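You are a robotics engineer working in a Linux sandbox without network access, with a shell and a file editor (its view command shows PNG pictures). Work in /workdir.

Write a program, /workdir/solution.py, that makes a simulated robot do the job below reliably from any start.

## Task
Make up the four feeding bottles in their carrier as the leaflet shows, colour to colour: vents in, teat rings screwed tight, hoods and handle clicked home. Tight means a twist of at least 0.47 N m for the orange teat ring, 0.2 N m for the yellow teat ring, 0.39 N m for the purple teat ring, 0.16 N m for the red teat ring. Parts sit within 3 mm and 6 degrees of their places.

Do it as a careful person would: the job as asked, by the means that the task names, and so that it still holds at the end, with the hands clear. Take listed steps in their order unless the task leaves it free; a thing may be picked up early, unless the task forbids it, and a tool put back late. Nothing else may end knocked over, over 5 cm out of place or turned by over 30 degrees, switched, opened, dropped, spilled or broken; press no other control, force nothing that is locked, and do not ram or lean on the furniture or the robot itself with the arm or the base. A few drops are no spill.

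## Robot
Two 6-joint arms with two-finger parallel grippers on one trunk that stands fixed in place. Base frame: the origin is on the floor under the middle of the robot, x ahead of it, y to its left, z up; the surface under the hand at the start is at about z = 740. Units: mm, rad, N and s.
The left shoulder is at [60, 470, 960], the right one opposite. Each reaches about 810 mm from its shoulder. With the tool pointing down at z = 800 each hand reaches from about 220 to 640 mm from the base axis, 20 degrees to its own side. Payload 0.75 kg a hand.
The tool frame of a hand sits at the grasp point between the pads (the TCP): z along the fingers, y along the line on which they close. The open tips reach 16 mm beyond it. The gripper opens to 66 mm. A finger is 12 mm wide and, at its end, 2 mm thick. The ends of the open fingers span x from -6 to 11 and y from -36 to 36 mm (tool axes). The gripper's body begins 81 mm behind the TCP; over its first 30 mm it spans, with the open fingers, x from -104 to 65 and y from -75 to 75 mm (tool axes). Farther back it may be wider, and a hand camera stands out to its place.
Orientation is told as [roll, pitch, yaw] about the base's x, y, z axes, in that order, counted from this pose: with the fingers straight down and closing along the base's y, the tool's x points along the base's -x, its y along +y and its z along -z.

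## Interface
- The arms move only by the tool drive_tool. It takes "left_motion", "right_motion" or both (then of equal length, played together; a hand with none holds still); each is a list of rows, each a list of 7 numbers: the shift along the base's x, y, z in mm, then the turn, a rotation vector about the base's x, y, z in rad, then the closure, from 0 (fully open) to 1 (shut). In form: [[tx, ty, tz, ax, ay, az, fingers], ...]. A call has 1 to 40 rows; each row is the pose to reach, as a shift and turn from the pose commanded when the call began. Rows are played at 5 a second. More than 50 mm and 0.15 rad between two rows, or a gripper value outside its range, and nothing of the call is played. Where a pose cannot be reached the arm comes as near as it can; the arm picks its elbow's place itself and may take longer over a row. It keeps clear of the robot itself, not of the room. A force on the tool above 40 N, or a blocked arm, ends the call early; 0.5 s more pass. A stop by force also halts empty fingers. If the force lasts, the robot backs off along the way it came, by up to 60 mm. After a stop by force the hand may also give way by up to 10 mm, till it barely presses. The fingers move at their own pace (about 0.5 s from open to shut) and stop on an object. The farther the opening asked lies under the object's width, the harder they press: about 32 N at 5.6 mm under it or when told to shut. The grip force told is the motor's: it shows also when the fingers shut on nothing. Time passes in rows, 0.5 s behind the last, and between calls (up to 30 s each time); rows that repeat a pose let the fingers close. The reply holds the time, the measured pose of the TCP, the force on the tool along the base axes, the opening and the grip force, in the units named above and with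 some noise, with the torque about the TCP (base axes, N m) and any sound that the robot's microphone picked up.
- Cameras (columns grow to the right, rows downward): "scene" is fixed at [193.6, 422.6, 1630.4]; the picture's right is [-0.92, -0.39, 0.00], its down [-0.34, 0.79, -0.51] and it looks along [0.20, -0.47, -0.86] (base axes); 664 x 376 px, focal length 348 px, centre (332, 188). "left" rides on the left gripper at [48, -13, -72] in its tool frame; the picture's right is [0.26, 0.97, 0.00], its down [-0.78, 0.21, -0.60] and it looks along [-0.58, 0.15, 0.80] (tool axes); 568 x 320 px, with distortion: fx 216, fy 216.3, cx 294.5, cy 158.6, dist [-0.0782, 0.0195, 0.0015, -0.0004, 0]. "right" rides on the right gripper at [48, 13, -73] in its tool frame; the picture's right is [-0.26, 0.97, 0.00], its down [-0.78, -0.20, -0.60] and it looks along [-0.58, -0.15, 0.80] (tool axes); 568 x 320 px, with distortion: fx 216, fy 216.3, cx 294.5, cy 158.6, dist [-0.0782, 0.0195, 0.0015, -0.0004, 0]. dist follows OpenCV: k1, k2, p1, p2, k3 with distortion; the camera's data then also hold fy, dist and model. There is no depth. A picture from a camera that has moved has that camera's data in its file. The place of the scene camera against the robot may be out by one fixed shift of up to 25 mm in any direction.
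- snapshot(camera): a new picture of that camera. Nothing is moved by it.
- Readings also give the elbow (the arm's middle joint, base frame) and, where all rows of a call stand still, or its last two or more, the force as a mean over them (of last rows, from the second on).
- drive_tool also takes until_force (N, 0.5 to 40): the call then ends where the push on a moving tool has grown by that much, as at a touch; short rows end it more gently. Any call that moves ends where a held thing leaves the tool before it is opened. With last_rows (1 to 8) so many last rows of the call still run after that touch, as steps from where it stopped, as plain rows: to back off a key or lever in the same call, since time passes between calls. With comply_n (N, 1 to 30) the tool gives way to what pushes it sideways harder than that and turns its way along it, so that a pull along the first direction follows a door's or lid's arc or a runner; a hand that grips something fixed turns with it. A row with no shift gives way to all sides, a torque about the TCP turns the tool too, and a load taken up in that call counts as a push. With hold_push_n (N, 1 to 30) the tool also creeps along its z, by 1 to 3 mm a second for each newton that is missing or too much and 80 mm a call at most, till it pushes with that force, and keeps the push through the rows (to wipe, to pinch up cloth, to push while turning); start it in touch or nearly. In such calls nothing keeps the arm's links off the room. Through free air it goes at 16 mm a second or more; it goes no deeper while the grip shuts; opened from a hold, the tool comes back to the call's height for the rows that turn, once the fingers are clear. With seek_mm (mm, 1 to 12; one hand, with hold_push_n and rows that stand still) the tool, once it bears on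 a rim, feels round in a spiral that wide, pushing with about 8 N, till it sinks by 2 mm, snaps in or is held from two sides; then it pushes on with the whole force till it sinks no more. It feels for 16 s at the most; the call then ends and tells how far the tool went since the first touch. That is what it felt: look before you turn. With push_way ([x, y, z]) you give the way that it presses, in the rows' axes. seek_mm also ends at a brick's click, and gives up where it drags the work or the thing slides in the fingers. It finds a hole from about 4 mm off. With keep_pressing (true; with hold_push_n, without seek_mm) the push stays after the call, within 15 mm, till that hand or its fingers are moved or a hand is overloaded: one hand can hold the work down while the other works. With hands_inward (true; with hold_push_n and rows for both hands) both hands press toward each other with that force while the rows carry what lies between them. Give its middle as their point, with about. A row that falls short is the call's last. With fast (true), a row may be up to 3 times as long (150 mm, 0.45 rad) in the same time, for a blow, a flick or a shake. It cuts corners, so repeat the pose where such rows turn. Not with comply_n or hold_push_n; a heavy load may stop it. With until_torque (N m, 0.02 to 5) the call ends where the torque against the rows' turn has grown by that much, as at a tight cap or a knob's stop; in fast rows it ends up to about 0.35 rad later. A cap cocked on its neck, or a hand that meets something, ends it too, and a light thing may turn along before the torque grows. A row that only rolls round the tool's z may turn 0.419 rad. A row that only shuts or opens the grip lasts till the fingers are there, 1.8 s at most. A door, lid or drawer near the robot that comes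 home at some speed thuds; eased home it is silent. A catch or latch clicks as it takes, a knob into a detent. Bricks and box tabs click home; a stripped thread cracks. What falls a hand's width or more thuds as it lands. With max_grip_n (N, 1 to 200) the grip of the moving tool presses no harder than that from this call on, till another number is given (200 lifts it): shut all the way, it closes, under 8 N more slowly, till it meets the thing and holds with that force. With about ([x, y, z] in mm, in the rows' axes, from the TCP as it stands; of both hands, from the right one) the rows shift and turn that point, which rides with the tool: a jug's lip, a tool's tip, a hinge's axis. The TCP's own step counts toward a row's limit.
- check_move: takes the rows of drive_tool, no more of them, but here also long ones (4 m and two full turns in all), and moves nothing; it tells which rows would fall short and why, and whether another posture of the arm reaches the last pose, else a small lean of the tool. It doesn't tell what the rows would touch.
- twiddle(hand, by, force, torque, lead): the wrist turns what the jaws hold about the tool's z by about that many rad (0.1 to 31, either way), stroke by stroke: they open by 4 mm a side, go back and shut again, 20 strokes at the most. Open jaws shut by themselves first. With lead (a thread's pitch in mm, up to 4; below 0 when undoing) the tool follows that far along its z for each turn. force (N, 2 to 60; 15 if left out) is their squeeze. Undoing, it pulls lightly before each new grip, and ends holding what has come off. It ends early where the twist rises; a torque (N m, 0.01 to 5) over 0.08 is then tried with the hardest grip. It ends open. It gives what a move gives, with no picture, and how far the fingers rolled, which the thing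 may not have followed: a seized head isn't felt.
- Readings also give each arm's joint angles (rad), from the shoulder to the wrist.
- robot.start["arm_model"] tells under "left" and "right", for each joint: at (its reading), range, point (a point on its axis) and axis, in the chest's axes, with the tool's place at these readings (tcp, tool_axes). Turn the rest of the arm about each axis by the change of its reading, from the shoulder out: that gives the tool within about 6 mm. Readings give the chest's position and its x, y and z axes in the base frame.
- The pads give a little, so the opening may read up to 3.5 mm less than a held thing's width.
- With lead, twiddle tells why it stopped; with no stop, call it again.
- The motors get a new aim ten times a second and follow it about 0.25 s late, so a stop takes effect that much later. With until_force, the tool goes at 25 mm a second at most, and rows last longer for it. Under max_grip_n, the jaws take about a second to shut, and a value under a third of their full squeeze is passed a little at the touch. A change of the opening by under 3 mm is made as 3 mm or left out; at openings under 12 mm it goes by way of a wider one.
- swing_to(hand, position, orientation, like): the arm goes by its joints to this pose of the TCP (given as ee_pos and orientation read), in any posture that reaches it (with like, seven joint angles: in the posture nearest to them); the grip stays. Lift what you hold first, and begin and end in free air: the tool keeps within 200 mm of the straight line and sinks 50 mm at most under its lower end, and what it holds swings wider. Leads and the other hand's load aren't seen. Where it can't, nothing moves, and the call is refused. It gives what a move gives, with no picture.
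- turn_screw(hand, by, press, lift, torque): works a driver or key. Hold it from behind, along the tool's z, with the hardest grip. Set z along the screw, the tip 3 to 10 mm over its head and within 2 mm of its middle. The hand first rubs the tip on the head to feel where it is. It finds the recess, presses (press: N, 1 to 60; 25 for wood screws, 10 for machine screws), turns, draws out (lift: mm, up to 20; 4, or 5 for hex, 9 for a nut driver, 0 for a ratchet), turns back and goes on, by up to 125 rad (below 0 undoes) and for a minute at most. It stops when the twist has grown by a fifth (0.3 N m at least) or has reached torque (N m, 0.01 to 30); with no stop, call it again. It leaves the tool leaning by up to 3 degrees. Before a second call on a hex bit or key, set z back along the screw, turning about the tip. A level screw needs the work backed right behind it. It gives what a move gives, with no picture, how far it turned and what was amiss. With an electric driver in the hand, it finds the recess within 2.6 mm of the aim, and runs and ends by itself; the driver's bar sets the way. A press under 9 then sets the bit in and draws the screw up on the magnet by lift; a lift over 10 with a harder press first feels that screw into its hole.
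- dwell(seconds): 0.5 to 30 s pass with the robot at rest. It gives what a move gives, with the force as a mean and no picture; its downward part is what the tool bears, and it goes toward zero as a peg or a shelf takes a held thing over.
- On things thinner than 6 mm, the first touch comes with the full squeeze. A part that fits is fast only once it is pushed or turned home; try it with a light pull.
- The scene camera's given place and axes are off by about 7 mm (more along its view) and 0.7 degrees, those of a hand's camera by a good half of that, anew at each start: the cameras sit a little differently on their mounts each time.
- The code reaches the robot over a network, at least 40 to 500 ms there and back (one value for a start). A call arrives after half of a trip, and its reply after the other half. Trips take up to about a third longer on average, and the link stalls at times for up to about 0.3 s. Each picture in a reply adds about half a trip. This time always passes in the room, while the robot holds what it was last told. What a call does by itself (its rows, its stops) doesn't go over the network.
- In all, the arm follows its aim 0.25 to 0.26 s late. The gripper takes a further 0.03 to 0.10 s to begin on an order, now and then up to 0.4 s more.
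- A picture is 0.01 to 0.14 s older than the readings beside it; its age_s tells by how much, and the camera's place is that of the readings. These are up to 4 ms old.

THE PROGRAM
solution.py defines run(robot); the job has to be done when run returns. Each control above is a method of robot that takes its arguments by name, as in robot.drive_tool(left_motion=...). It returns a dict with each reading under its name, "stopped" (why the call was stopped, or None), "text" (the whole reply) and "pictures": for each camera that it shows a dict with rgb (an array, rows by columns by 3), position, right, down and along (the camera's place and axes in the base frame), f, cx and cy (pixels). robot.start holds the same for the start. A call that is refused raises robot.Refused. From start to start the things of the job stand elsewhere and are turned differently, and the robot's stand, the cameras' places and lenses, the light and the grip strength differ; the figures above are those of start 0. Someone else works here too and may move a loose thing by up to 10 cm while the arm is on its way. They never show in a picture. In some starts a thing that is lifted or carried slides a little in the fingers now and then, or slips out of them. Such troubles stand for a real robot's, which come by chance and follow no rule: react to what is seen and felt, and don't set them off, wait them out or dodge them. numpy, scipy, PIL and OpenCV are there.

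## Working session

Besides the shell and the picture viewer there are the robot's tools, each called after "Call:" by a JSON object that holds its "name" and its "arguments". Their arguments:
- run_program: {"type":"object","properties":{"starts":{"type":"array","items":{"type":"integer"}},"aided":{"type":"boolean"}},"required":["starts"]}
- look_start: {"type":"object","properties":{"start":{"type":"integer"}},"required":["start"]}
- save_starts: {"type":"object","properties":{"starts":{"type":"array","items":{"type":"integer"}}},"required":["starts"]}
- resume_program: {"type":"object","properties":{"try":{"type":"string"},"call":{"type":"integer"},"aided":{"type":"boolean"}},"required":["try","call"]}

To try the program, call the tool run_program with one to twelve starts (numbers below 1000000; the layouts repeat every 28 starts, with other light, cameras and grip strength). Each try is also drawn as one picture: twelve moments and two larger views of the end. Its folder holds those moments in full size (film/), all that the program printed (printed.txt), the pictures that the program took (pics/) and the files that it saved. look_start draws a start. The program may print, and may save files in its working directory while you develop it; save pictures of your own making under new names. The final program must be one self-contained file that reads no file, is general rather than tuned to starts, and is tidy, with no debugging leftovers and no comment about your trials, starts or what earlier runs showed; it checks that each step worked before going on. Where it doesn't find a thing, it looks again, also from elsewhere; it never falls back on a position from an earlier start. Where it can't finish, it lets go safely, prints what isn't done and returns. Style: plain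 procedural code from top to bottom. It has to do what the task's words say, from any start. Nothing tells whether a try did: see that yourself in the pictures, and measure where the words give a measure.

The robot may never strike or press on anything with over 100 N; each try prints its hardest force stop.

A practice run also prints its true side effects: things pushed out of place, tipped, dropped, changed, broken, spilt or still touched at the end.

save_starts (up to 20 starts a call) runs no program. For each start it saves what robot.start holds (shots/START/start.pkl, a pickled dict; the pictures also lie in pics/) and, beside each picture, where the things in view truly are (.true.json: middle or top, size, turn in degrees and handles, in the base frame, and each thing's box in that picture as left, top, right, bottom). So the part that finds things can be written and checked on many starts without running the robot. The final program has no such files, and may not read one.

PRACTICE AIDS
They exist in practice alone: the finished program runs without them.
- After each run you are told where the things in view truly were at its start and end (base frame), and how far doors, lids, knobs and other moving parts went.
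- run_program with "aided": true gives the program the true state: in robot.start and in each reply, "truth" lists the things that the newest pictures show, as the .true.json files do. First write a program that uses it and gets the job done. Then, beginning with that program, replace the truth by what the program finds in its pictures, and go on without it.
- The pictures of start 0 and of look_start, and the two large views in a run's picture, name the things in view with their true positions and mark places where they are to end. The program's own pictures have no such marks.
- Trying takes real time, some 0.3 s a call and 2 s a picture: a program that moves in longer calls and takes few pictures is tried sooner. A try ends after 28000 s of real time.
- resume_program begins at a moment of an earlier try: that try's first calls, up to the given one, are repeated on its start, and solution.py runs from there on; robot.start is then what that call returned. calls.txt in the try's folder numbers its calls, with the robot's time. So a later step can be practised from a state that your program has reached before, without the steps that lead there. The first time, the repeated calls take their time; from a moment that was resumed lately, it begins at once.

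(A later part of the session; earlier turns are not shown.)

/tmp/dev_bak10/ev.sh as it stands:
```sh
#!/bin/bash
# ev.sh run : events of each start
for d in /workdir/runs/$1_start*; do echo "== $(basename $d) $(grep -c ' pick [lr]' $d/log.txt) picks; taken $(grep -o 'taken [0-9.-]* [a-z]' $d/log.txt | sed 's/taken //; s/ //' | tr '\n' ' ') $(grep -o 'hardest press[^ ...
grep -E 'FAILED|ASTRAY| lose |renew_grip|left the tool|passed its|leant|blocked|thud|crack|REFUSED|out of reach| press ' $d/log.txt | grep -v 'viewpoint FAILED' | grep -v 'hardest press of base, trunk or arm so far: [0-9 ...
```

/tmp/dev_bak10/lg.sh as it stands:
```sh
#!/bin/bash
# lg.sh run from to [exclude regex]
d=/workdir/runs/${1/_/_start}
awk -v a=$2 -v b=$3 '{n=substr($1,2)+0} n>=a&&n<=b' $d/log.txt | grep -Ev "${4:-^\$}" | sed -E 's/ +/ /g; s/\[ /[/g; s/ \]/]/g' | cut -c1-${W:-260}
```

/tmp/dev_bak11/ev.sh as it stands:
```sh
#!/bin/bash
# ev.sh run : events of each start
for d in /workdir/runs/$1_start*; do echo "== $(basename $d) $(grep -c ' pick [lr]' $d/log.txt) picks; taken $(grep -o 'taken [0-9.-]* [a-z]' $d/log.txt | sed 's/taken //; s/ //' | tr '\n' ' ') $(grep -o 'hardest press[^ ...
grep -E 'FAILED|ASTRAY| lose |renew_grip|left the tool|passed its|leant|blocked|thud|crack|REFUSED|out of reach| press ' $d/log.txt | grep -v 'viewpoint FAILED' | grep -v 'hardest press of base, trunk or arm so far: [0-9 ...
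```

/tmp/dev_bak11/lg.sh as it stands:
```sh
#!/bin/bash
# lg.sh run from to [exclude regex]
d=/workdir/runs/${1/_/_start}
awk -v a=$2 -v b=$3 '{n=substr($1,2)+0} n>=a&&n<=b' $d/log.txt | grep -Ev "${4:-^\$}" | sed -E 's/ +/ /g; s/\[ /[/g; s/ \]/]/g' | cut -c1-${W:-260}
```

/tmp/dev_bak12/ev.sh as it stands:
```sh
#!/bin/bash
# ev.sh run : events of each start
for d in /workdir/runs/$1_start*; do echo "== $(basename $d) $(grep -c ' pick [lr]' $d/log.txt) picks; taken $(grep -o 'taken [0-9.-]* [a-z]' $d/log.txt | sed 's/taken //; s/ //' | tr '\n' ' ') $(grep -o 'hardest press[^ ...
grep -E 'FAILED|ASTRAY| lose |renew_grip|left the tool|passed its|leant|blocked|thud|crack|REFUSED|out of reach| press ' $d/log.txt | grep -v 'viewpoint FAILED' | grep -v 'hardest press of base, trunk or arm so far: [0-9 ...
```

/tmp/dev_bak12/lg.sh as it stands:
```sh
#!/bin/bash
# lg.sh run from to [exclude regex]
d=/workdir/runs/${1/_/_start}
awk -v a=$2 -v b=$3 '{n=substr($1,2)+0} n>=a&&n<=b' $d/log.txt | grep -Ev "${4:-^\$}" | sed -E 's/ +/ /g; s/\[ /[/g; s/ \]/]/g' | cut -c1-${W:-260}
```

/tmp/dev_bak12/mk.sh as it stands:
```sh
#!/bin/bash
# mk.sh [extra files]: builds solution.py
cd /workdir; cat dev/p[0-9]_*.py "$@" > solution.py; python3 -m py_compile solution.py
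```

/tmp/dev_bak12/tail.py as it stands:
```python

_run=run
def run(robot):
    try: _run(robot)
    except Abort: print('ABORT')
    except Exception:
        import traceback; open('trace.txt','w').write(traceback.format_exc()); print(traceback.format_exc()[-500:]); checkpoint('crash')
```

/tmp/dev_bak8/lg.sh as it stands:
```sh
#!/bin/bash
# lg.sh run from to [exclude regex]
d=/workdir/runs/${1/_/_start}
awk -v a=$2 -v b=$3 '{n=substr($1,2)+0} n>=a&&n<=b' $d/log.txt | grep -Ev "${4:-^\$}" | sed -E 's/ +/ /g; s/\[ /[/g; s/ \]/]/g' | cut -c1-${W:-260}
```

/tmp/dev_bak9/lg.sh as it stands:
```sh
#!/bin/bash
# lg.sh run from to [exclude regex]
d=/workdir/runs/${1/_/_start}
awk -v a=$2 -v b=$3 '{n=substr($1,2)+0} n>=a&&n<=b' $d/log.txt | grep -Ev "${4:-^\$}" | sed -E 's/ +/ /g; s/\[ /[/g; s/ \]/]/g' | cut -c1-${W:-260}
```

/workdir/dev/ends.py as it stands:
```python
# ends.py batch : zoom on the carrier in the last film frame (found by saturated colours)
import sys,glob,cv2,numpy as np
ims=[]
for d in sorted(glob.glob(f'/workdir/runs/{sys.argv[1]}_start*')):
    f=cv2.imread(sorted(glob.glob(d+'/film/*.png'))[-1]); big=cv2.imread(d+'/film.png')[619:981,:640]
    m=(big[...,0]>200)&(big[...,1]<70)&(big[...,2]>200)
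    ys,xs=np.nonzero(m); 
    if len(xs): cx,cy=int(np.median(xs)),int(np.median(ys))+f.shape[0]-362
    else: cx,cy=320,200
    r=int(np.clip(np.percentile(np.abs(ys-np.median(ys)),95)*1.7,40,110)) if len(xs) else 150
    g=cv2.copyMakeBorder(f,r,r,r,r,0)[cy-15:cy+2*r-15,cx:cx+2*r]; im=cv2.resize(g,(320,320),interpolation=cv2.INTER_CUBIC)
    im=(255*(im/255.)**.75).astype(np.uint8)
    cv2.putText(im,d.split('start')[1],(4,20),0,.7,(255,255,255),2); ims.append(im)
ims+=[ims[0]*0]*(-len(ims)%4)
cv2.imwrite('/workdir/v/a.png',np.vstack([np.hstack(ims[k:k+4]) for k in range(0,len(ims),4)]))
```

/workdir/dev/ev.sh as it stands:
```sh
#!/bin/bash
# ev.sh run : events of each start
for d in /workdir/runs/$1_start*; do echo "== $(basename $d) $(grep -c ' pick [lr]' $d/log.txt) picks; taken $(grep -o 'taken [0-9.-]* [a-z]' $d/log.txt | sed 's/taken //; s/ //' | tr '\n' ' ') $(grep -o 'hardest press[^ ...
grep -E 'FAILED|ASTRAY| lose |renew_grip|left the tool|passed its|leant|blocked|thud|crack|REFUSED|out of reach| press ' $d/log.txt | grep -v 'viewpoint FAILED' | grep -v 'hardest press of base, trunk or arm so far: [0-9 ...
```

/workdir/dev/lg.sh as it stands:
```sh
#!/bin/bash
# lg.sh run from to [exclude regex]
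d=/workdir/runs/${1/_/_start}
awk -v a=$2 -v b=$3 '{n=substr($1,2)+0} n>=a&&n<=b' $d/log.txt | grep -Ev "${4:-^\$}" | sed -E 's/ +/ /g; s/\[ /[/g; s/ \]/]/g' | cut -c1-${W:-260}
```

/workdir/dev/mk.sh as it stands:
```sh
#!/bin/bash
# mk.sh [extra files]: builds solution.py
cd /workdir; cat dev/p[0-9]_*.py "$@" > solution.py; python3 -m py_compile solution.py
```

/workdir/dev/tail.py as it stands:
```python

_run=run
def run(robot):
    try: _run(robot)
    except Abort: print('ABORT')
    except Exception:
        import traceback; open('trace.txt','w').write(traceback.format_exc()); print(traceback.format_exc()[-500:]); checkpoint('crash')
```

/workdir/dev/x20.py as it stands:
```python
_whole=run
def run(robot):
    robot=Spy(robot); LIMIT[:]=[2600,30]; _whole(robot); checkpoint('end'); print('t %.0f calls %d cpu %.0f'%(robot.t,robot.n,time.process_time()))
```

```bash
cd /workdir/dev; W=150 ./lg.sh 044_200 222 236 'settle|lower'; echo; W=150 ./lg.sh 044_201 178 188 'settle|lower'; echo; W=150 ./lg.sh 043_137 160 171 'settle|lower'; echo; W=150 ./lg.sh 043_105 186 197 'settle|lower'; echo;  W=150 ./lg.sh 044_206 822 842 'settle'
```

```text
[222 281] look r 0.3s ok13 V7(2,3,-1|0)
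[222 281] seen at [-0.1 -0.1 0.5] [-0.6 0.1]
[222 281] put_down left
[222 281] put_down right
[222 281] fit_vent yellow bottle
[222 281] search fn [535.7 259. 744.]
[224 287] !! swing
[226 290] look l 0.1s ok1 V9(2,1,-1|-1)
[228 293] look l 0.2s ok1 
[228 293] grip h73 tilt 90 flip 0
[228 293] pick left vent 17 0
[230 302] look l 0.8s ok2 V7(0,-2,-2|-3)
[234 306] look l 0.2s ok2 

[179 224] look l 0.3s ok5 V*9(0,1,1|-1)
[179 224] place left orange bottle [0. 0. 41.5] False
[181 229] look l 0.3s ok7 V*9(1,1,0|1)
[182 229] look r 0.4s ok10 pB8(-1,2,0|0) V*9(0,2,1|1) V8(-1,3,1|1) V8(-2,2,0|0)
[186 232] look l 0.3s ok6 V*9(1,2,1|-1)
[187 232] look r 0.4s ok10 pB8(-1,2,0|0) V*9(0,3,1|-1) V7(0,3,1|1) V8(-1,2,0|0)

[162 256] confirm vent [0. 0. 41.5] left
[163 256] look l 0.2s ok8 V!0
[164 256] look r 0.4s ok8 V6(2,2,0|0) V!0(32,-53,26|-79)
[164 256] seen at [-0.1 0.5 0.1] [-0.3 0.7]
[164 256] put_down left
[164 256] put_down right
[164 256] fit_vent red bottle
[164 256] search fn [438.2 246.5 744.]
[164 256] grip h73 tilt 30 flip 0
[164 256] pick left vent 5 0
[166 262] look l 0.9s ok6 V9(-1,-2,2|0) V8(2,2,0|0) V8(3,4,-1|1)
[167 265] pick FAILED
[169 267] look l 0.1s ok5 V8(2,1,0|0)
[171 272] look l 0.1s ok1 
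[171 272] grip h73 tilt 50 flip 0
[171 272] pick left vent 9 0

[187 237] confirm vent [0. 0. 41.5] left
[188 237] look l 0.4s ok11 rR5(110,111,1|0) V!0
[189 237] look r 0.4s ok8 rR0(109,111,1|0) V!0(-55,-97,26|-79) V8(0,2,1|2)
[189 237] seen at [-0.4 0.9 0.7] [1.1 -0.8]
[189 237] put_down left
[189 237] put_down right
[189 237] fit_vent orange bottle
[189 237] search fn [362.6 344.9 744.]
[189 237] grip h73 tilt 10 flip 0
[189 237] pick left vent 1 59
[191 243] look l 0.5s ok9 rR0(110,111,1|0) V8(-1,4,7|-7)
[195 248] look l 0.2s ok8 rR0(110,111,1|0) V9(-1,6,10|-8) V8(-1,2,0|0)

[822 1169] look l 0.2s ok10 rH*9(0,1,-1|1)
[826 1172] look r 0.2s ok5 rH*5(0,0,1|-1)
[827 1172] look l 0.2s ok10 rH*6(0,0,1|-1)
[831 1178] lower 34 [0.2 0.4 -1.5] [3.1 2.6 1.] True
[832 1179] lower 4 [-1.1 0.7 2.4] [1.9 1.6 2.3] True
[834 1182] shut r 46.4 31.4
[835 1183] lean -10 [1.3 -1.7 4.6] [2.9 4.5 10.3] True
[836 1185] lean -18 [0.3 -2.9 4.] [4.7 6.5 18.3] True
[837 1186] !! drive heard: snap
[837 1186] lean -24 [-3. -5.4 -5.1] [-0.3 -1.4 21.4] True
[840 1190] confirm red hood [0. 0. 14.] right
[841 1190] look r 0.3s ok6 rR4(-1,-3,2|0) pR7(0,-2,1|0) C2 rB1(-2,-3,1|0)
[842 1190] look l 0.2s ok12 rR8(-1,-2,1|0) rB7(-1,-2,0|0)
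[842 1190] seen at [0.4 0.2 -1.4] [-0.4 0.4]
[842 1190] put_down left
[842 1190] put_down right
[842 1190] click_hood orange hood
[842 1190] grip h14 tilt 40 flip 0
[842 1190] pick right orange hood 7 7
```

```bash
cd /workdir/dev; ./mk.sh dev/dbg.py dev/x20.py dev/tail.py
```

```text
(no output)
```

Call:
{"name": "run_program", "arguments": {"starts": [212,213,214,215,216,217,218,219,220,221,222,223], "aided": true}}

```text
start 212: the program ran to its end; ended at 1463 s after 939 calls; force stops 0; side effects: none; picture: runs/045_start212/film.png
truly, at the start (base frame, mm): bottle carrier middle [440.0, -38.0, 758.0], turned 107.0 degrees; orange banded bottle middle [441.0, 203.0, 800.0], turned -96.0 degrees; vent tube middle [387.0, 326.0, 755.0], turned -174.0 degrees; yellow banded bottle middle [454.0, 334.0, 800.0], turned -96.0 degrees; vent tube middle [369.0, 397.0, 757.0], turned -140.0 degrees; purple banded bottle middle [434.0, 137.0, 800.0], turned -96.0 degrees; vent tube middle [336.0, 250.0, 755.0], turned -148.0 degrees; red banded bottle middle [448.0, 269.0, 800.0], turned -96.0 degrees; vent tube middle [330.0, 148.0, 781.0], turned 84.0 degrees; orange teat ring middle [349.0, -309.0, 772.0], turned 102.0 degrees; orange hood middle [458.0, -421.0, 768.0], turned 102.0 degrees; yellow teat ring middle [376.0, -438.0, 772.0], turned 102.0 degrees; yellow hood middle [445.0, -356.0, 768.0], turned 102.0 degrees; purple teat ring middle [335.0, -244.0, 772.0], turned 102.0 degrees; purple hood middle [431.0, -292.0, 768.0], turned 102.0 degrees; red teat ring middle [362.0, -374.0, 772.0], turned 102.0 degrees
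truly, at the end (base frame, mm): bottle carrier middle [441.0, -39.0, 758.0], turned 108.0 degrees; orange banded bottle middle [412.0, -97.0, 802.0], turned -67.0 degrees; vent tube middle [383.0, -11.0, 825.0], turned 30.0 degrees; yellow banded bottle middle [384.0, -10.0, 802.0], turned -137.0 degrees; vent tube middle [471.0, 17.0, 825.0], turned 65.0 degrees; purple banded bottle middle [499.0, -68.0, 802.0], turned 180.0 degrees; vent tube middle [411.0, -97.0, 825.0], turned 115.0 degrees; red banded bottle middle [470.0, 17.0, 802.0], turned -103.0 degrees; vent tube middle [499.0, -67.0, 825.0], turned 54.0 degrees; orange teat ring middle [412.0, -97.0, 874.0], turned 76.0 degrees; orange hood middle [412.0, -97.0, 884.0], turned 143.0 degrees; yellow teat ring middle [384.0, -10.0, 874.0], turned 168.0 degrees; yellow hood middle [384.0, -10.0, 883.0], turned 119.0 degrees; purple teat ring middle [499.0, -68.0, 874.0], turned -41.0 degrees; purple hood middle [499.0, -68.0, 883.0], turned -161.0 degrees; red teat ring middle [470.0, 17.0, 874.0], turned 131.0 degrees
t 1463 calls 939 cpu 156

start 213: the program ran to its end; ended at 1524 s after 899 calls; force stops 0; side effects: none; picture: runs/045_start213/film.png
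truly, at the start (base frame, mm): bottle carrier middle [545.0, 37.0, 758.0], turned 94.0 degrees; orange banded bottle middle [530.0, 252.0, 800.0], turned -90.0 degrees; vent tube middle [369.0, 453.0, 751.0], turned 160.0 degrees; yellow banded bottle middle [530.0, 384.0, 800.0], turned -90.0 degrees; vent tube middle [453.0, 357.0, 755.0], turned 68.0 degrees; purple banded bottle middle [530.0, 186.0, 800.0], turned -90.0 degrees; vent tube middle [425.0, 252.0, 781.0], turned 90.0 degrees; red banded bottle middle [530.0, 318.0, 800.0], turned -90.0 degrees; vent tube middle [425.0, 186.0, 781.0], turned 90.0 degrees; orange teat ring middle [440.0, -193.0, 772.0], turned 86.0 degrees; orange hood middle [514.0, -331.0, 768.0], turned 86.0 degrees; yellow teat ring middle [430.0, -324.0, 772.0], turned 86.0 degrees; yellow hood middle [519.0, -265.0, 768.0], turned 86.0 degrees; purple teat ring middle [445.0, -127.0, 772.0], turned 86.0 degrees; purple hood middle [524.0, -199.0, 768.0], turned 86.0 degrees; red teat ring middle [435.0, -259.0, 772.0], turned 86.0 degrees
truly, at the end (base frame, mm): bottle carrier middle [544.0, 34.0, 758.0], turned 93.0 degrees; orange banded bottle middle [502.0, -13.0, 802.0], turned -151.0 degrees; vent tube middle [496.0, 77.0, 825.0], turned 26.0 degrees; yellow banded bottle middle [497.0, 77.0, 802.0], turned -125.0 degrees; vent tube middle [592.0, -8.0, 825.0], turned -21.0 degrees; purple banded bottle middle [592.0, -8.0, 802.0], turned -150.0 degrees; vent tube middle [502.0, -12.0, 825.0], turned 150.0 degrees; red banded bottle middle [588.0, 81.0, 802.0], turned -83.0 degrees; vent tube middle [588.0, 81.0, 825.0], turned 17.0 degrees; orange teat ring middle [502.0, -13.0, 874.0], turned 54.0 degrees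; orange hood middle [502.0, -13.0, 883.0], turned 170.0 degrees; yellow teat ring middle [497.0, 77.0, 874.0], turned 67.0 degrees; yellow hood middle [497.0, 77.0, 883.0], turned 173.0 degrees; purple teat ring middle [592.0, -8.0, 874.0], turned -78.0 degrees; purple hood middle [592.0, -8.0, 884.0], turned -158.0 degrees; red teat ring middle [588.0, 81.0, 874.0], turned 36.0 degrees
t 1523 calls 899 cpu 157

start 214: the program ran to its end; ended at 1465 s after 932 calls; force stops 0; side effects: none; picture: runs/045_start214/film.png
truly, at the start (base frame, mm): bottle carrier middle [503.0, -26.0, 758.0], turned 84.0 degrees; orange banded bottle middle [427.0, 207.0, 800.0], turned -95.0 degrees; vent tube middle [332.0, 347.0, 781.0], turned 85.0 degrees; vent tube middle [349.0, 282.0, 755.0], turned 147.0 degrees; purple banded bottle middle [421.0, 141.0, 800.0], turned -95.0 degrees; vent tube middle [287.0, 235.0, 759.0], turned 111.0 degrees; red banded bottle middle [432.0, 273.0, 800.0], turned -95.0 degrees; vent tube middle [317.0, 150.0, 781.0], turned 85.0 degrees; orange teat ring middle [332.0, -300.0, 772.0], turned 89.0 degrees; orange hood middle [415.0, -433.0, 768.0], turned 89.0 degrees; yellow teat ring middle [331.0, -432.0, 772.0], turned 89.0 degrees; yellow hood middle [416.0, -367.0, 768.0], turned 89.0 degrees; purple teat ring middle [333.0, -234.0, 772.0], turned 89.0 degrees; purple hood middle [416.0, -301.0, 768.0], turned 89.0 degrees; red teat ring middle [332.0, -366.0, 772.0], turned 89.0 degrees; red hood middle [417.0, -235.0, 768.0], turned 89.0 degrees
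truly, at the end (base frame, mm): bottle carrier middle [502.0, -26.0, 758.0], turned 84.0 degrees; orange banded bottle middle [454.0, -66.0, 802.0], turned -51.0 degrees; vent tube middle [543.0, -75.0, 825.0], turned -82.0 degrees; yellow banded bottle middle [464.0, 23.0, 802.0], turned 56.0 degrees; vent tube middle [454.0, -67.0, 825.0], turned 129.0 degrees; purple banded bottle middle [544.0, -75.0, 802.0], turned -154.0 degrees; vent tube middle [465.0, 24.0, 825.0], turned 47.0 degrees; red banded bottle middle [553.0, 14.0, 802.0], turned 139.0 degrees; vent tube middle [554.0, 15.0, 825.0], turned -154.0 degrees; orange teat ring middle [454.0, -66.0, 874.0], turned 142.0 degrees; orange hood middle [454.0, -66.0, 883.0], turned 83.0 degrees; yellow teat ring middle [464.0, 23.0, 874.0], turned -7.0 degrees; yellow hood middle [464.0, 23.0, 883.0], turned 68.0 degrees; purple teat ring middle [544.0, -75.0, 874.0], turned -3.0 degrees; purple hood middle [544.0, -75.0, 883.0], turned -156.0 degrees; red teat ring middle [553.0, 14.0, 874.0], turned 48.0 degrees
t 1464 calls 932 cpu 173

start 215: the program ran to its end; ended at 1326 s after 892 calls; force stops 0; side effects: none; picture: runs/045_start215/film.png
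truly, at the start (base frame, mm): bottle carrier middle [445.0, 48.0, 758.0], turned -109.0 degrees; orange banded bottle middle [480.0, 302.0, 800.0], turned -90.0 degrees; vent tube middle [436.0, 300.0, 755.0], turned -26.0 degrees; yellow banded bottle middle [450.0, 447.0, 800.0], turned 80.0 degrees; vent tube middle [322.0, 393.0, 757.0], turned -130.0 degrees; purple banded bottle middle [480.0, 236.0, 800.0], turned -90.0 degrees; vent tube middle [354.0, 302.0, 755.0], turned 128.0 degrees; red banded bottle middle [480.0, 368.0, 800.0], turned -90.0 degrees; vent tube middle [375.0, 236.0, 781.0], turned 90.0 degrees; orange teat ring middle [374.0, -197.0, 772.0], turned 84.0 degrees; orange hood middle [444.0, -337.0, 768.0], turned 84.0 degrees; yellow teat ring middle [361.0, -329.0, 772.0], turned 84.0 degrees; yellow hood middle [451.0, -272.0, 768.0], turned 84.0 degrees; purple teat ring middle [381.0, -132.0, 772.0], turned 84.0 degrees; purple hood middle [458.0, -206.0, 768.0], turned 84.0 degrees; red teat ring middle [368.0, -263.0, 772.0], turned 84.0 degrees
truly, at the end (base frame, mm): bottle carrier middle [444.0, 49.0, 758.0], turned -110.0 degrees; orange banded bottle middle [504.0, 76.0, 802.0], turned -135.0 degrees; vent tube middle [504.0, 78.0, 825.0], turned 161.0 degrees; yellow banded bottle middle [471.0, -7.0, 802.0], turned -20.0 degrees; vent tube middle [416.0, 108.0, 825.0], turned 23.0 degrees; purple banded bottle middle [417.0, 108.0, 802.0], turned -103.0 degrees; vent tube middle [388.0, 24.0, 825.0], turned 12.0 degrees; red banded bottle middle [388.0, 23.0, 802.0], turned -128.0 degrees; vent tube middle [471.0, -7.0, 825.0], turned 24.0 degrees; orange teat ring middle [504.0, 76.0, 874.0], turned 9.0 degrees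; orange hood middle [504.0, 76.0, 884.0], turned 0.0 degrees; yellow teat ring middle [471.0, -7.0, 874.0], turned 103.0 degrees; yellow hood middle [471.0, -7.0, 883.0], turned 48.0 degrees; purple teat ring middle [417.0, 108.0, 874.0], turned 114.0 degrees; purple hood middle [417.0, 108.0, 884.0], turned -151.0 degrees; red teat ring middle [388.0, 23.0, 874.0], turned 137.0 degrees
t 1326 calls 892 cpu 155

start 216: the program ran to its end; ended at 1500 s after 939 calls; force stops 0; side effects: none; picture: runs/045_start216/film.png
truly, at the start (base frame, mm): bottle carrier middle [476.0, -19.0, 758.0], turned -99.0 degrees; orange banded bottle middle [478.0, 246.0, 800.0], turned -98.0 degrees; vent tube middle [394.0, 367.0, 755.0], turned 80.0 degrees; yellow banded bottle middle [497.0, 377.0, 800.0], turned -98.0 degrees; vent tube middle [325.0, 333.0, 756.0], turned 82.0 degrees; purple banded bottle middle [468.0, 181.0, 800.0], turned -98.0 degrees; vent tube middle [352.0, 391.0, 756.0], turned -62.0 degrees; red banded bottle middle [488.0, 311.0, 800.0], turned -98.0 degrees; vent tube middle [364.0, 196.0, 781.0], turned 82.0 degrees; orange teat ring middle [389.0, -245.0, 772.0], turned 87.0 degrees; orange hood middle [466.0, -381.0, 768.0], turned 87.0 degrees; yellow teat ring middle [382.0, -377.0, 772.0], turned 87.0 degrees; yellow hood middle [469.0, -315.0, 768.0], turned 87.0 degrees; purple teat ring middle [392.0, -179.0, 772.0], turned 87.0 degrees; purple hood middle [473.0, -250.0, 768.0], turned 87.0 degrees; red teat ring middle [386.0, -311.0, 772.0], turned 87.0 degrees
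truly, at the end (base frame, mm): bottle carrier middle [476.0, -17.0, 758.0], turned -97.0 degrees; orange banded bottle middle [526.0, 21.0, 802.0], turned -100.0 degrees; vent tube middle [516.0, -68.0, 825.0], turned 50.0 degrees; yellow banded bottle middle [516.0, -68.0, 802.0], turned 1.0 degrees; vent tube middle [525.0, 21.0, 825.0], turned 15.0 degrees; purple banded bottle middle [437.0, 33.0, 802.0], turned -140.0 degrees; vent tube middle [436.0, 33.0, 825.0], turned 18.0 degrees; red banded bottle middle [426.0, -55.0, 802.0], turned 7.0 degrees; vent tube middle [425.0, -55.0, 825.0], turned -179.0 degrees; orange teat ring middle [526.0, 21.0, 874.0], turned 48.0 degrees; orange hood middle [526.0, 21.0, 883.0], turned 64.0 degrees; yellow teat ring middle [516.0, -68.0, 874.0], turned 17.0 degrees; yellow hood middle [516.0, -68.0, 883.0], turned 59.0 degrees; purple teat ring middle [437.0, 33.0, 874.0], turned 65.0 degrees; purple hood middle [437.0, 33.0, 883.0], turned -177.0 degrees; red teat ring middle [426.0, -55.0, 874.0], turned 179.0 degrees
t 1500 calls 939 cpu 149

start 217: the program ran to its end; ended at 1241 s after 872 calls; force stops 0; side effects: none; picture: runs/045_start217/film.png
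truly, at the start (base frame, mm): bottle carrier middle [366.0, 47.0, 758.0], turned 95.0 degrees; orange banded bottle middle [408.0, 307.0, 800.0], turned -96.0 degrees; vent tube middle [316.0, 449.0, 781.0], turned 84.0 degrees; yellow banded bottle middle [421.0, 439.0, 800.0], turned -96.0 degrees; vent tube middle [294.0, 408.0, 755.0], turned -69.0 degrees; purple banded bottle middle [401.0, 242.0, 800.0], turned -96.0 degrees; vent tube middle [352.0, 349.0, 755.0], turned -168.0 degrees; red banded bottle middle [414.0, 373.0, 800.0], turned -96.0 degrees; vent tube middle [297.0, 252.0, 781.0], turned 84.0 degrees; orange teat ring middle [322.0, -180.0, 772.0], turned 78.0 degrees; orange hood middle [377.0, -326.0, 768.0], turned 78.0 degrees; yellow teat ring middle [295.0, -309.0, 772.0], turned 78.0 degrees; yellow hood middle [390.0, -262.0, 768.0], turned 78.0 degrees; purple teat ring middle [335.0, -115.0, 772.0], turned 78.0 degrees; purple hood middle [404.0, -197.0, 768.0], turned 78.0 degrees; red teat ring middle [308.0, -244.0, 772.0], turned 78.0 degrees
truly, at the end (base frame, mm): bottle carrier middle [367.0, 47.0, 758.0], turned 95.0 degrees; orange banded bottle middle [326.0, -2.0, 802.0], turned 128.0 degrees; vent tube middle [327.0, -2.0, 825.0], turned -86.0 degrees; yellow banded bottle middle [320.0, 88.0, 802.0], turned -144.0 degrees; vent tube middle [319.0, 89.0, 825.0], turned -165.0 degrees; purple banded bottle middle [414.0, 6.0, 802.0], turned -157.0 degrees; vent tube middle [410.0, 95.0, 825.0], turned 40.0 degrees; red banded bottle middle [410.0, 95.0, 802.0], turned -132.0 degrees; vent tube middle [414.0, 7.0, 825.0], turned 46.0 degrees; orange teat ring middle [326.0, -2.0, 874.0], turned 75.0 degrees; orange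 hood middle [326.0, -2.0, 883.0], turned 161.0 degrees; yellow teat ring middle [320.0, 88.0, 874.0], turned 26.0 degrees; yellow hood middle [320.0, 88.0, 883.0], turned 65.0 degrees; purple teat ring middle [414.0, 6.0, 874.0], turned 154.0 degrees; purple hood middle [414.0, 6.0, 883.0], turned -147.0 degrees; red teat ring middle [410.0, 95.0, 874.0], turned 54.0 degrees
t 1241 calls 872 cpu 149

start 218: the program ran to its end; ended at 1474 s after 967 calls; force stops 0; side effects: none; picture: runs/045_start218/film.png
truly, at the start (base frame, mm): bottle carrier middle [537.0, 122.0, 758.0], turned -89.0 degrees; orange banded bottle middle [505.0, 365.0, 800.0], turned -88.0 degrees; vent tube middle [396.0, 494.0, 781.0], turned 92.0 degrees; yellow banded bottle middle [501.0, 497.0, 800.0], turned -88.0 degrees; vent tube middle [464.0, 402.0, 755.0], turned -156.0 degrees; purple banded bottle middle [507.0, 299.0, 800.0], turned -88.0 degrees; vent tube middle [396.0, 376.0, 755.0], turned 90.0 degrees; red banded bottle middle [503.0, 431.0, 800.0], turned -88.0 degrees; vent tube middle [402.0, 296.0, 781.0], turned 92.0 degrees; orange teat ring middle [400.0, -101.0, 772.0], turned 81.0 degrees; orange hood middle [463.0, -244.0, 768.0], turned 81.0 degrees; yellow teat ring middle [380.0, -231.0, 772.0], turned 81.0 degrees; yellow hood middle [473.0, -178.0, 768.0], turned 81.0 degrees; purple teat ring middle [409.0, -35.0, 772.0], turned 81.0 degrees; purple hood middle [483.0, -113.0, 768.0], turned 81.0 degrees; red teat ring middle [390.0, -166.0, 772.0], turned 81.0 degrees
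truly, at the end (base frame, mm): bottle carrier middle [537.0, 121.0, 758.0], turned -89.0 degrees; orange banded bottle middle [582.0, 166.0, 802.0], turned -115.0 degrees; vent tube middle [582.0, 166.0, 825.0], turned 95.0 degrees; yellow banded bottle middle [584.0, 75.0, 802.0], turned -112.0 degrees; vent tube middle [493.0, 164.0, 825.0], turned 94.0 degrees; purple banded bottle middle [492.0, 163.0, 802.0], turned -112.0 degrees; vent tube middle [492.0, 75.0, 825.0], turned 28.0 degrees; red banded bottle middle [493.0, 74.0, 802.0], turned -122.0 degrees; vent tube middle [583.0, 75.0, 825.0], turned -142.0 degrees; orange teat ring middle [582.0, 166.0, 874.0], turned 36.0 degrees; orange hood middle [582.0, 166.0, 884.0], turned 130.0 degrees; yellow teat ring middle [584.0, 75.0, 874.0], turned 72.0 degrees; yellow hood middle [584.0, 75.0, 883.0], turned 114.0 degrees; purple teat ring middle [492.0, 163.0, 874.0], turned 78.0 degrees; purple hood middle [492.0, 163.0, 884.0], turned 103.0 degrees; red teat ring middle [493.0, 74.0, 874.0], turned 85.0 degrees
t 1474 calls 967 cpu 204

start 219: the program ran to its end; ended at 1421 s after 828 calls; force stops 0; side effects: none; picture: runs/045_start219/film.png
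truly, at the start (base frame, mm): bottle carrier middle [477.0, -50.0, 758.0], turned -11.0 degrees; orange banded bottle middle [457.0, 223.0, 800.0], turned -86.0 degrees; vent tube middle [331.0, 331.0, 755.0], turned -156.0 degrees; yellow banded bottle middle [448.0, 354.0, 800.0], turned -86.0 degrees; vent tube middle [348.0, 281.0, 781.0], turned 94.0 degrees; purple banded bottle middle [462.0, 157.0, 800.0], turned -86.0 degrees; vent tube middle [337.0, 211.0, 755.0], turned -180.0 degrees; red banded bottle middle [452.0, 289.0, 800.0], turned -86.0 degrees; vent tube middle [357.0, 150.0, 781.0], turned 94.0 degrees; orange teat ring middle [408.0, -288.0, 772.0], turned 89.0 degrees; orange hood middle [490.0, -421.0, 768.0], turned 89.0 degrees; yellow teat ring middle [406.0, -420.0, 772.0], turned 89.0 degrees; yellow hood middle [491.0, -355.0, 768.0], turned 89.0 degrees; purple teat ring middle [409.0, -222.0, 772.0], turned 89.0 degrees; purple hood middle [492.0, -289.0, 768.0], turned 89.0 degrees; red teat ring middle [407.0, -354.0, 772.0], turned 89.0 degrees
truly, at the end (base frame, mm): bottle carrier middle [475.0, -52.0, 758.0], turned -10.0 degrees; orange banded bottle middle [441.0, 2.0, 802.0], turned -112.0 degrees; vent tube middle [441.0, 1.0, 825.0], turned 37.0 degrees; yellow banded bottle middle [528.0, -14.0, 802.0], turned 28.0 degrees; vent tube middle [513.0, -102.0, 825.0], turned -176.0 degrees; purple banded bottle middle [422.0, -89.0, 802.0], turned 24.0 degrees; vent tube middle [423.0, -90.0, 825.0], turned 147.0 degrees; red banded bottle middle [513.0, -103.0, 802.0], turned -45.0 degrees; vent tube middle [529.0, -13.0, 825.0], turned 141.0 degrees; orange teat ring middle [441.0, 2.0, 874.0], turned 109.0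 degrees; orange hood middle [441.0, 2.0, 884.0], turned 172.0 degrees; yellow teat ring middle [528.0, -14.0, 874.0], turned 30.0 degrees; yellow hood middle [528.0, -14.0, 883.0], turned 88.0 degrees; purple teat ring middle [422.0, -89.0, 874.0], turned 71.0 degrees; purple hood middle [422.0, -89.0, 883.0], turned 118.0 degrees; red teat ring middle [513.0, -103.0, 874.0], turned -25.0 degrees
t 1421 calls 828 cpu 147

start 220: the program ran to its end; ended at 1229 s after 867 calls; force stops 0; side effects: none; picture: runs/045_start220/film.png
truly, at the start (base frame, mm): bottle carrier middle [357.0, 116.0, 758.0], turned 170.0 degrees; orange banded bottle middle [430.0, 355.0, 800.0], turned -85.0 degrees; vent tube middle [331.0, 494.0, 755.0], turned -99.0 degrees; yellow banded bottle middle [418.0, 486.0, 800.0], turned -85.0 degrees; vent tube middle [296.0, 408.0, 755.0], turned 1.0 degrees; purple banded bottle middle [436.0, 289.0, 800.0], turned -85.0 degrees; vent tube middle [357.0, 347.0, 755.0], turned 10.0 degrees; red banded bottle middle [424.0, 420.0, 800.0], turned -85.0 degrees; vent tube middle [331.0, 279.0, 781.0], turned 95.0 degrees; orange teat ring middle [315.0, -134.0, 772.0], turned 90.0 degrees; orange hood middle [400.0, -265.0, 768.0], turned 90.0 degrees; yellow teat ring middle [317.0, -266.0, 772.0], turned 90.0 degrees; yellow hood middle [400.0, -199.0, 768.0], turned 90.0 degrees; purple teat ring middle [315.0, -68.0, 772.0], turned 90.0 degrees; purple hood middle [399.0, -133.0, 768.0], turned 90.0 degrees; red teat ring middle [316.0, -200.0, 772.0], turned 90.0 degrees
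truly, at the end (base frame, mm): bottle carrier middle [356.0, 120.0, 758.0], turned 169.0 degrees; orange banded bottle middle [392.0, 69.0, 802.0], turned -120.0 degrees; vent tube middle [304.0, 87.0, 825.0], turned 11.0 degrees; yellow banded bottle middle [305.0, 86.0, 802.0], turned -122.0 degrees; vent tube middle [322.0, 171.0, 825.0], turned 40.0 degrees; purple banded bottle middle [408.0, 157.0, 802.0], turned -107.0 degrees; vent tube middle [409.0, 157.0, 825.0], turned -50.0 degrees; red banded bottle middle [321.0, 171.0, 802.0], turned -129.0 degrees; vent tube middle [391.0, 69.0, 825.0], turned 86.0 degrees; orange teat ring middle [392.0, 69.0, 874.0], turned 78.0 degrees; orange hood middle [392.0, 69.0, 883.0], turned 41.0 degrees; yellow teat ring middle [305.0, 86.0, 874.0], turned 72.0 degrees; yellow hood middle [305.0, 86.0, 883.0], turned 70.0 degrees; purple teat ring middle [408.0, 157.0, 874.0], turned 79.0 degrees; purple hood middle [408.0, 157.0, 884.0], turned 91.0 degrees; red teat ring middle [321.0, 171.0, 874.0], turned 42.0 degrees
t 1229 calls 867 cpu 153

start 221: the program ran to its end; ended at 1239 s after 816 calls; force stops 0; side effects: none; picture: runs/045_start221/film.png
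truly, at the start (base frame, mm): bottle carrier middle [428.0, -18.0, 758.0], turned -82.0 degrees; orange banded bottle middle [481.0, 211.0, 800.0], turned -97.0 degrees; vent tube middle [413.0, 363.0, 755.0], turned 44.0 degrees; yellow banded bottle middle [498.0, 342.0, 800.0], turned -97.0 degrees; vent tube middle [404.0, 318.0, 755.0], turned -90.0 degrees; purple banded bottle middle [473.0, 146.0, 800.0], turned -97.0 degrees; vent tube middle [337.0, 211.0, 755.0], turned 165.0 degrees; red banded bottle middle [489.0, 277.0, 800.0], turned -97.0 degrees; vent tube middle [368.0, 159.0, 781.0], turned 83.0 degrees; orange teat ring middle [345.0, -269.0, 772.0], turned 90.0 degrees; orange hood middle [428.0, -401.0, 768.0], turned 90.0 degrees; yellow teat ring middle [344.0, -401.0, 772.0], turned 90.0 degrees; yellow hood middle [428.0, -335.0, 768.0], turned 90.0 degrees; purple teat ring middle [345.0, -203.0, 772.0], turned 90.0 degrees; purple hood middle [429.0, -269.0, 768.0], turned 90.0 degrees; red teat ring middle [344.0, -335.0, 772.0], turned 90.0 degrees
truly, at the end (base frame, mm): bottle carrier middle [428.0, -17.0, 758.0], turned -82.0 degrees; orange banded bottle middle [468.0, 34.0, 802.0], turned -90.0 degrees; vent tube middle [378.0, 23.0, 825.0], turned 25.0 degrees; yellow banded bottle middle [481.0, -56.0, 802.0], turned 22.0 degrees; vent tube middle [468.0, 33.0, 825.0], turned 65.0 degrees; purple banded bottle middle [378.0, 22.0, 802.0], turned -116.0 degrees; vent tube middle [391.0, -67.0, 825.0], turned 110.0 degrees; red banded bottle middle [390.0, -68.0, 802.0], turned -62.0 degrees; vent tube middle [481.0, -56.0, 825.0], turned 73.0 degrees; orange teat ring middle [468.0, 34.0, 874.0], turned 59.0 degrees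; orange hood middle [468.0, 34.0, 884.0], turned 16.0 degrees; yellow teat ring middle [481.0, -56.0, 874.0], turned 77.0 degrees; yellow hood middle [481.0, -56.0, 883.0], turned 86.0 degrees; purple teat ring middle [378.0, 22.0, 874.0], turned 79.0 degrees; purple hood middle [378.0, 22.0, 884.0], turned -158.0 degrees; red teat ring middle [390.0, -68.0, 874.0], turned 91.0 degrees
t 1239 calls 816 cpu 137

start 222: the program ran to its end; ended at 1319 s after 884 calls; force stops 0; side effects: none; picture: runs/045_start222/film.png
truly, at the start (base frame, mm): bottle carrier middle [417.0, 9.0, 758.0], turned -89.0 degrees; orange banded bottle middle [486.0, 242.0, 800.0], turned -87.0 degrees; vent tube middle [424.0, 248.0, 755.0], turned -8.0 degrees; yellow banded bottle middle [479.0, 374.0, 800.0], turned -87.0 degrees; vent tube middle [362.0, 240.0, 755.0], turned 33.0 degrees; purple banded bottle middle [490.0, 176.0, 800.0], turned -87.0 degrees; vent tube middle [328.0, 331.0, 757.0], turned -46.0 degrees; red banded bottle middle [482.0, 308.0, 800.0], turned -87.0 degrees; vent tube middle [385.0, 170.0, 781.0], turned 93.0 degrees; orange teat ring middle [341.0, -217.0, 772.0], turned 76.0 degrees; orange hood middle [392.0, -365.0, 768.0], turned 76.0 degrees; yellow teat ring middle [310.0, -345.0, 772.0], turned 76.0 degrees; yellow hood middle [407.0, -301.0, 768.0], turned 76.0 degrees; purple teat ring middle [356.0, -153.0, 772.0], turned 76.0 degrees; purple hood middle [422.0, -236.0, 768.0], turned 76.0 degrees; red teat ring middle [325.0, -281.0, 772.0], turned 76.0 degrees
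truly, at the end (base frame, mm): bottle carrier middle [415.0, 10.0, 758.0], turned -89.0 degrees; orange banded bottle middle [461.0, 56.0, 802.0], turned -113.0 degrees; vent tube middle [371.0, 55.0, 825.0], turned -33.0 degrees; yellow banded bottle middle [462.0, -35.0, 802.0], turned -91.0 degrees; vent tube middle [460.0, 56.0, 825.0], turned 36.0 degrees; purple banded bottle middle [371.0, 55.0, 802.0], turned -111.0 degrees; vent tube middle [372.0, -36.0, 825.0], turned 106.0 degrees; red banded bottle middle [371.0, -36.0, 802.0], turned -97.0 degrees; vent tube middle [463.0, -35.0, 825.0], turned 144.0 degrees; orange teat ring middle [461.0, 56.0, 874.0], turned 17.0 degrees; orange hood middle [461.0, 56.0, 884.0], turned 97.0 degrees; yellow teat ring middle [462.0, -35.0, 874.0], turned 56.0 degrees; yellow hood middle [462.0, -35.0, 883.0], turned 151.0 degrees; purple teat ring middle [371.0, 55.0, 874.0], turned 47.0 degrees; purple hood middle [371.0, 55.0, 883.0], turned -129.0 degrees; red teat ring middle [371.0, -36.0, 874.0], turned 92.0 degrees
t 1319 calls 884 cpu 147

start 223: the program ran to its end; ended at 1463 s after 1007 calls; force stops 0; side effects: none; picture: runs/045_start223/film.png
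truly, at the start (base frame, mm): bottle carrier middle [545.0, 19.0, 758.0], turned -94.0 degrees; orange banded bottle middle [502.0, 240.0, 800.0], turned -92.0 degrees; vent tube middle [356.0, 366.0, 757.0], turned -83.0 degrees; yellow banded bottle middle [506.0, 372.0, 800.0], turned -92.0 degrees; vent tube middle [438.0, 326.0, 755.0], turned 19.0 degrees; purple banded bottle middle [499.0, 174.0, 800.0], turned -92.0 degrees; vent tube middle [353.0, 293.0, 757.0], turned -107.0 degrees; red banded bottle middle [504.0, 306.0, 800.0], turned -92.0 degrees; vent tube middle [395.0, 178.0, 781.0], turned 88.0 degrees; orange teat ring middle [453.0, -220.0, 772.0], turned 72.0 degrees; orange hood middle [491.0, -371.0, 768.0], turned 72.0 degrees; yellow teat ring middle [411.0, -345.0, 772.0], turned 72.0 degrees; yellow hood middle [512.0, -309.0, 768.0], turned 72.0 degrees; purple teat ring middle [474.0, -157.0, 772.0], turned 72.0 degrees; purple hood middle [533.0, -246.0, 768.0], turned 72.0 degrees; red teat ring middle [432.0, -282.0, 772.0], turned 72.0 degrees
truly, at the end (base frame, mm): bottle carrier middle [541.0, 22.0, 758.0], turned -93.0 degrees; orange banded bottle middle [590.0, 64.0, 802.0], turned -90.0 degrees; vent tube middle [497.0, 69.0, 825.0], turned 112.0 degrees; yellow banded bottle middle [585.0, -24.0, 802.0], turned -30.0 degrees; vent tube middle [586.0, -23.0, 825.0], turned 32.0 degrees; purple banded bottle middle [498.0, 70.0, 802.0], turned -56.0 degrees; vent tube middle [495.0, -19.0, 825.0], turned 123.0 degrees; red banded bottle middle [496.0, -20.0, 802.0], turned -13.0 degrees; vent tube middle [591.0, 63.0, 825.0], turned 119.0 degrees; orange teat ring middle [590.0, 64.0, 874.0], turned 32.0 degrees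; orange hood middle [590.0, 64.0, 883.0], turned 21.0 degrees; yellow teat ring middle [585.0, -24.0, 874.0], turned -35.0 degrees; yellow hood middle [585.0, -24.0, 883.0], turned 175.0 degrees; purple teat ring middle [498.0, 70.0, 874.0], turned 108.0 degrees; purple hood middle [498.0, 70.0, 883.0], turned -129.0 degrees; red teat ring middle [496.0, -20.0, 874.0], turned 116.0 degrees
t 1463 calls 1007 cpu 170
```

```bash
cd /workdir/dev; W=500 ./ev.sh 045; python3 knock.py 045; python3 ends.py 045
```

```text
== 045_start212 26 picks; taken 0.55p 0.57o 0.25r 0.33y  
551 renew_grip orange bottle orange ring ;

== 045_start213 26 picks; taken 0.55p 0.30r 0.66o 0.32y  
548 renew_grip orange bottle orange ring ;

== 045_start214 28 picks; taken 0.53p 0.26r 0.65o 0.30y  
240 pick !;251 !! drive left hand out of reach, approached as far as the arm can:;252 pick !;263 !! drive left hand out of reach, approached as far as the arm can:;264 pick !;

== 045_start215 27 picks; taken 0.32y 0.58o 0.26r 0.52p  
443 renew_grip orange bottle orange ring ;619 pick !;732 place !;732 place !;

== 045_start216 26 picks; taken 0.30y 0.66o 0.26r 0.53p 0.56p  
689 ASTRAY purple bottle  ;689 ASTRAY purple bottle  ;691 ASTRAY purple bottle  ;

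== 045_start217 26 picks; taken 0.53p 0.66o 0.27r 0.32y  

== 045_start218 29 picks; taken 0.33y 0.59o 0.26r 0.53p  

== 045_start219 25 picks; taken 0.28r 0.33y 0.02p 0.56p 0.62o  

== 045_start220 27 picks; taken 0.66o 0.52p 0.31y 0.26r  
285 pick !;524 ASTRAY yellow bottle  ;524 ASTRAY yellow bottle  ;524 ASTRAY yellow bottle  ;524 ASTRAY yellow bottle  ;526 ASTRAY yellow bottle  ;

== 045_start221 24 picks; taken 0.32y 0.26r 0.62o 0.53p  
96 lose yellow hood;

== 045_start222 26 picks; taken 0.30y 0.25r 0.62o 0.58p  
180 place !;

== 045_start223 27 picks; taken 0.33y 0.66o 0.26r 0.54p  
497 renew_grip orange bottle orange ring ;

212 
213 14-16 V 66; 199-208 V 66; 214-218 V 280
214 
215 616-618 pR 30*
216 
217 
218 
219 
220 282-284 oR 31*
221 493-495 pR 30
222 
223 
```

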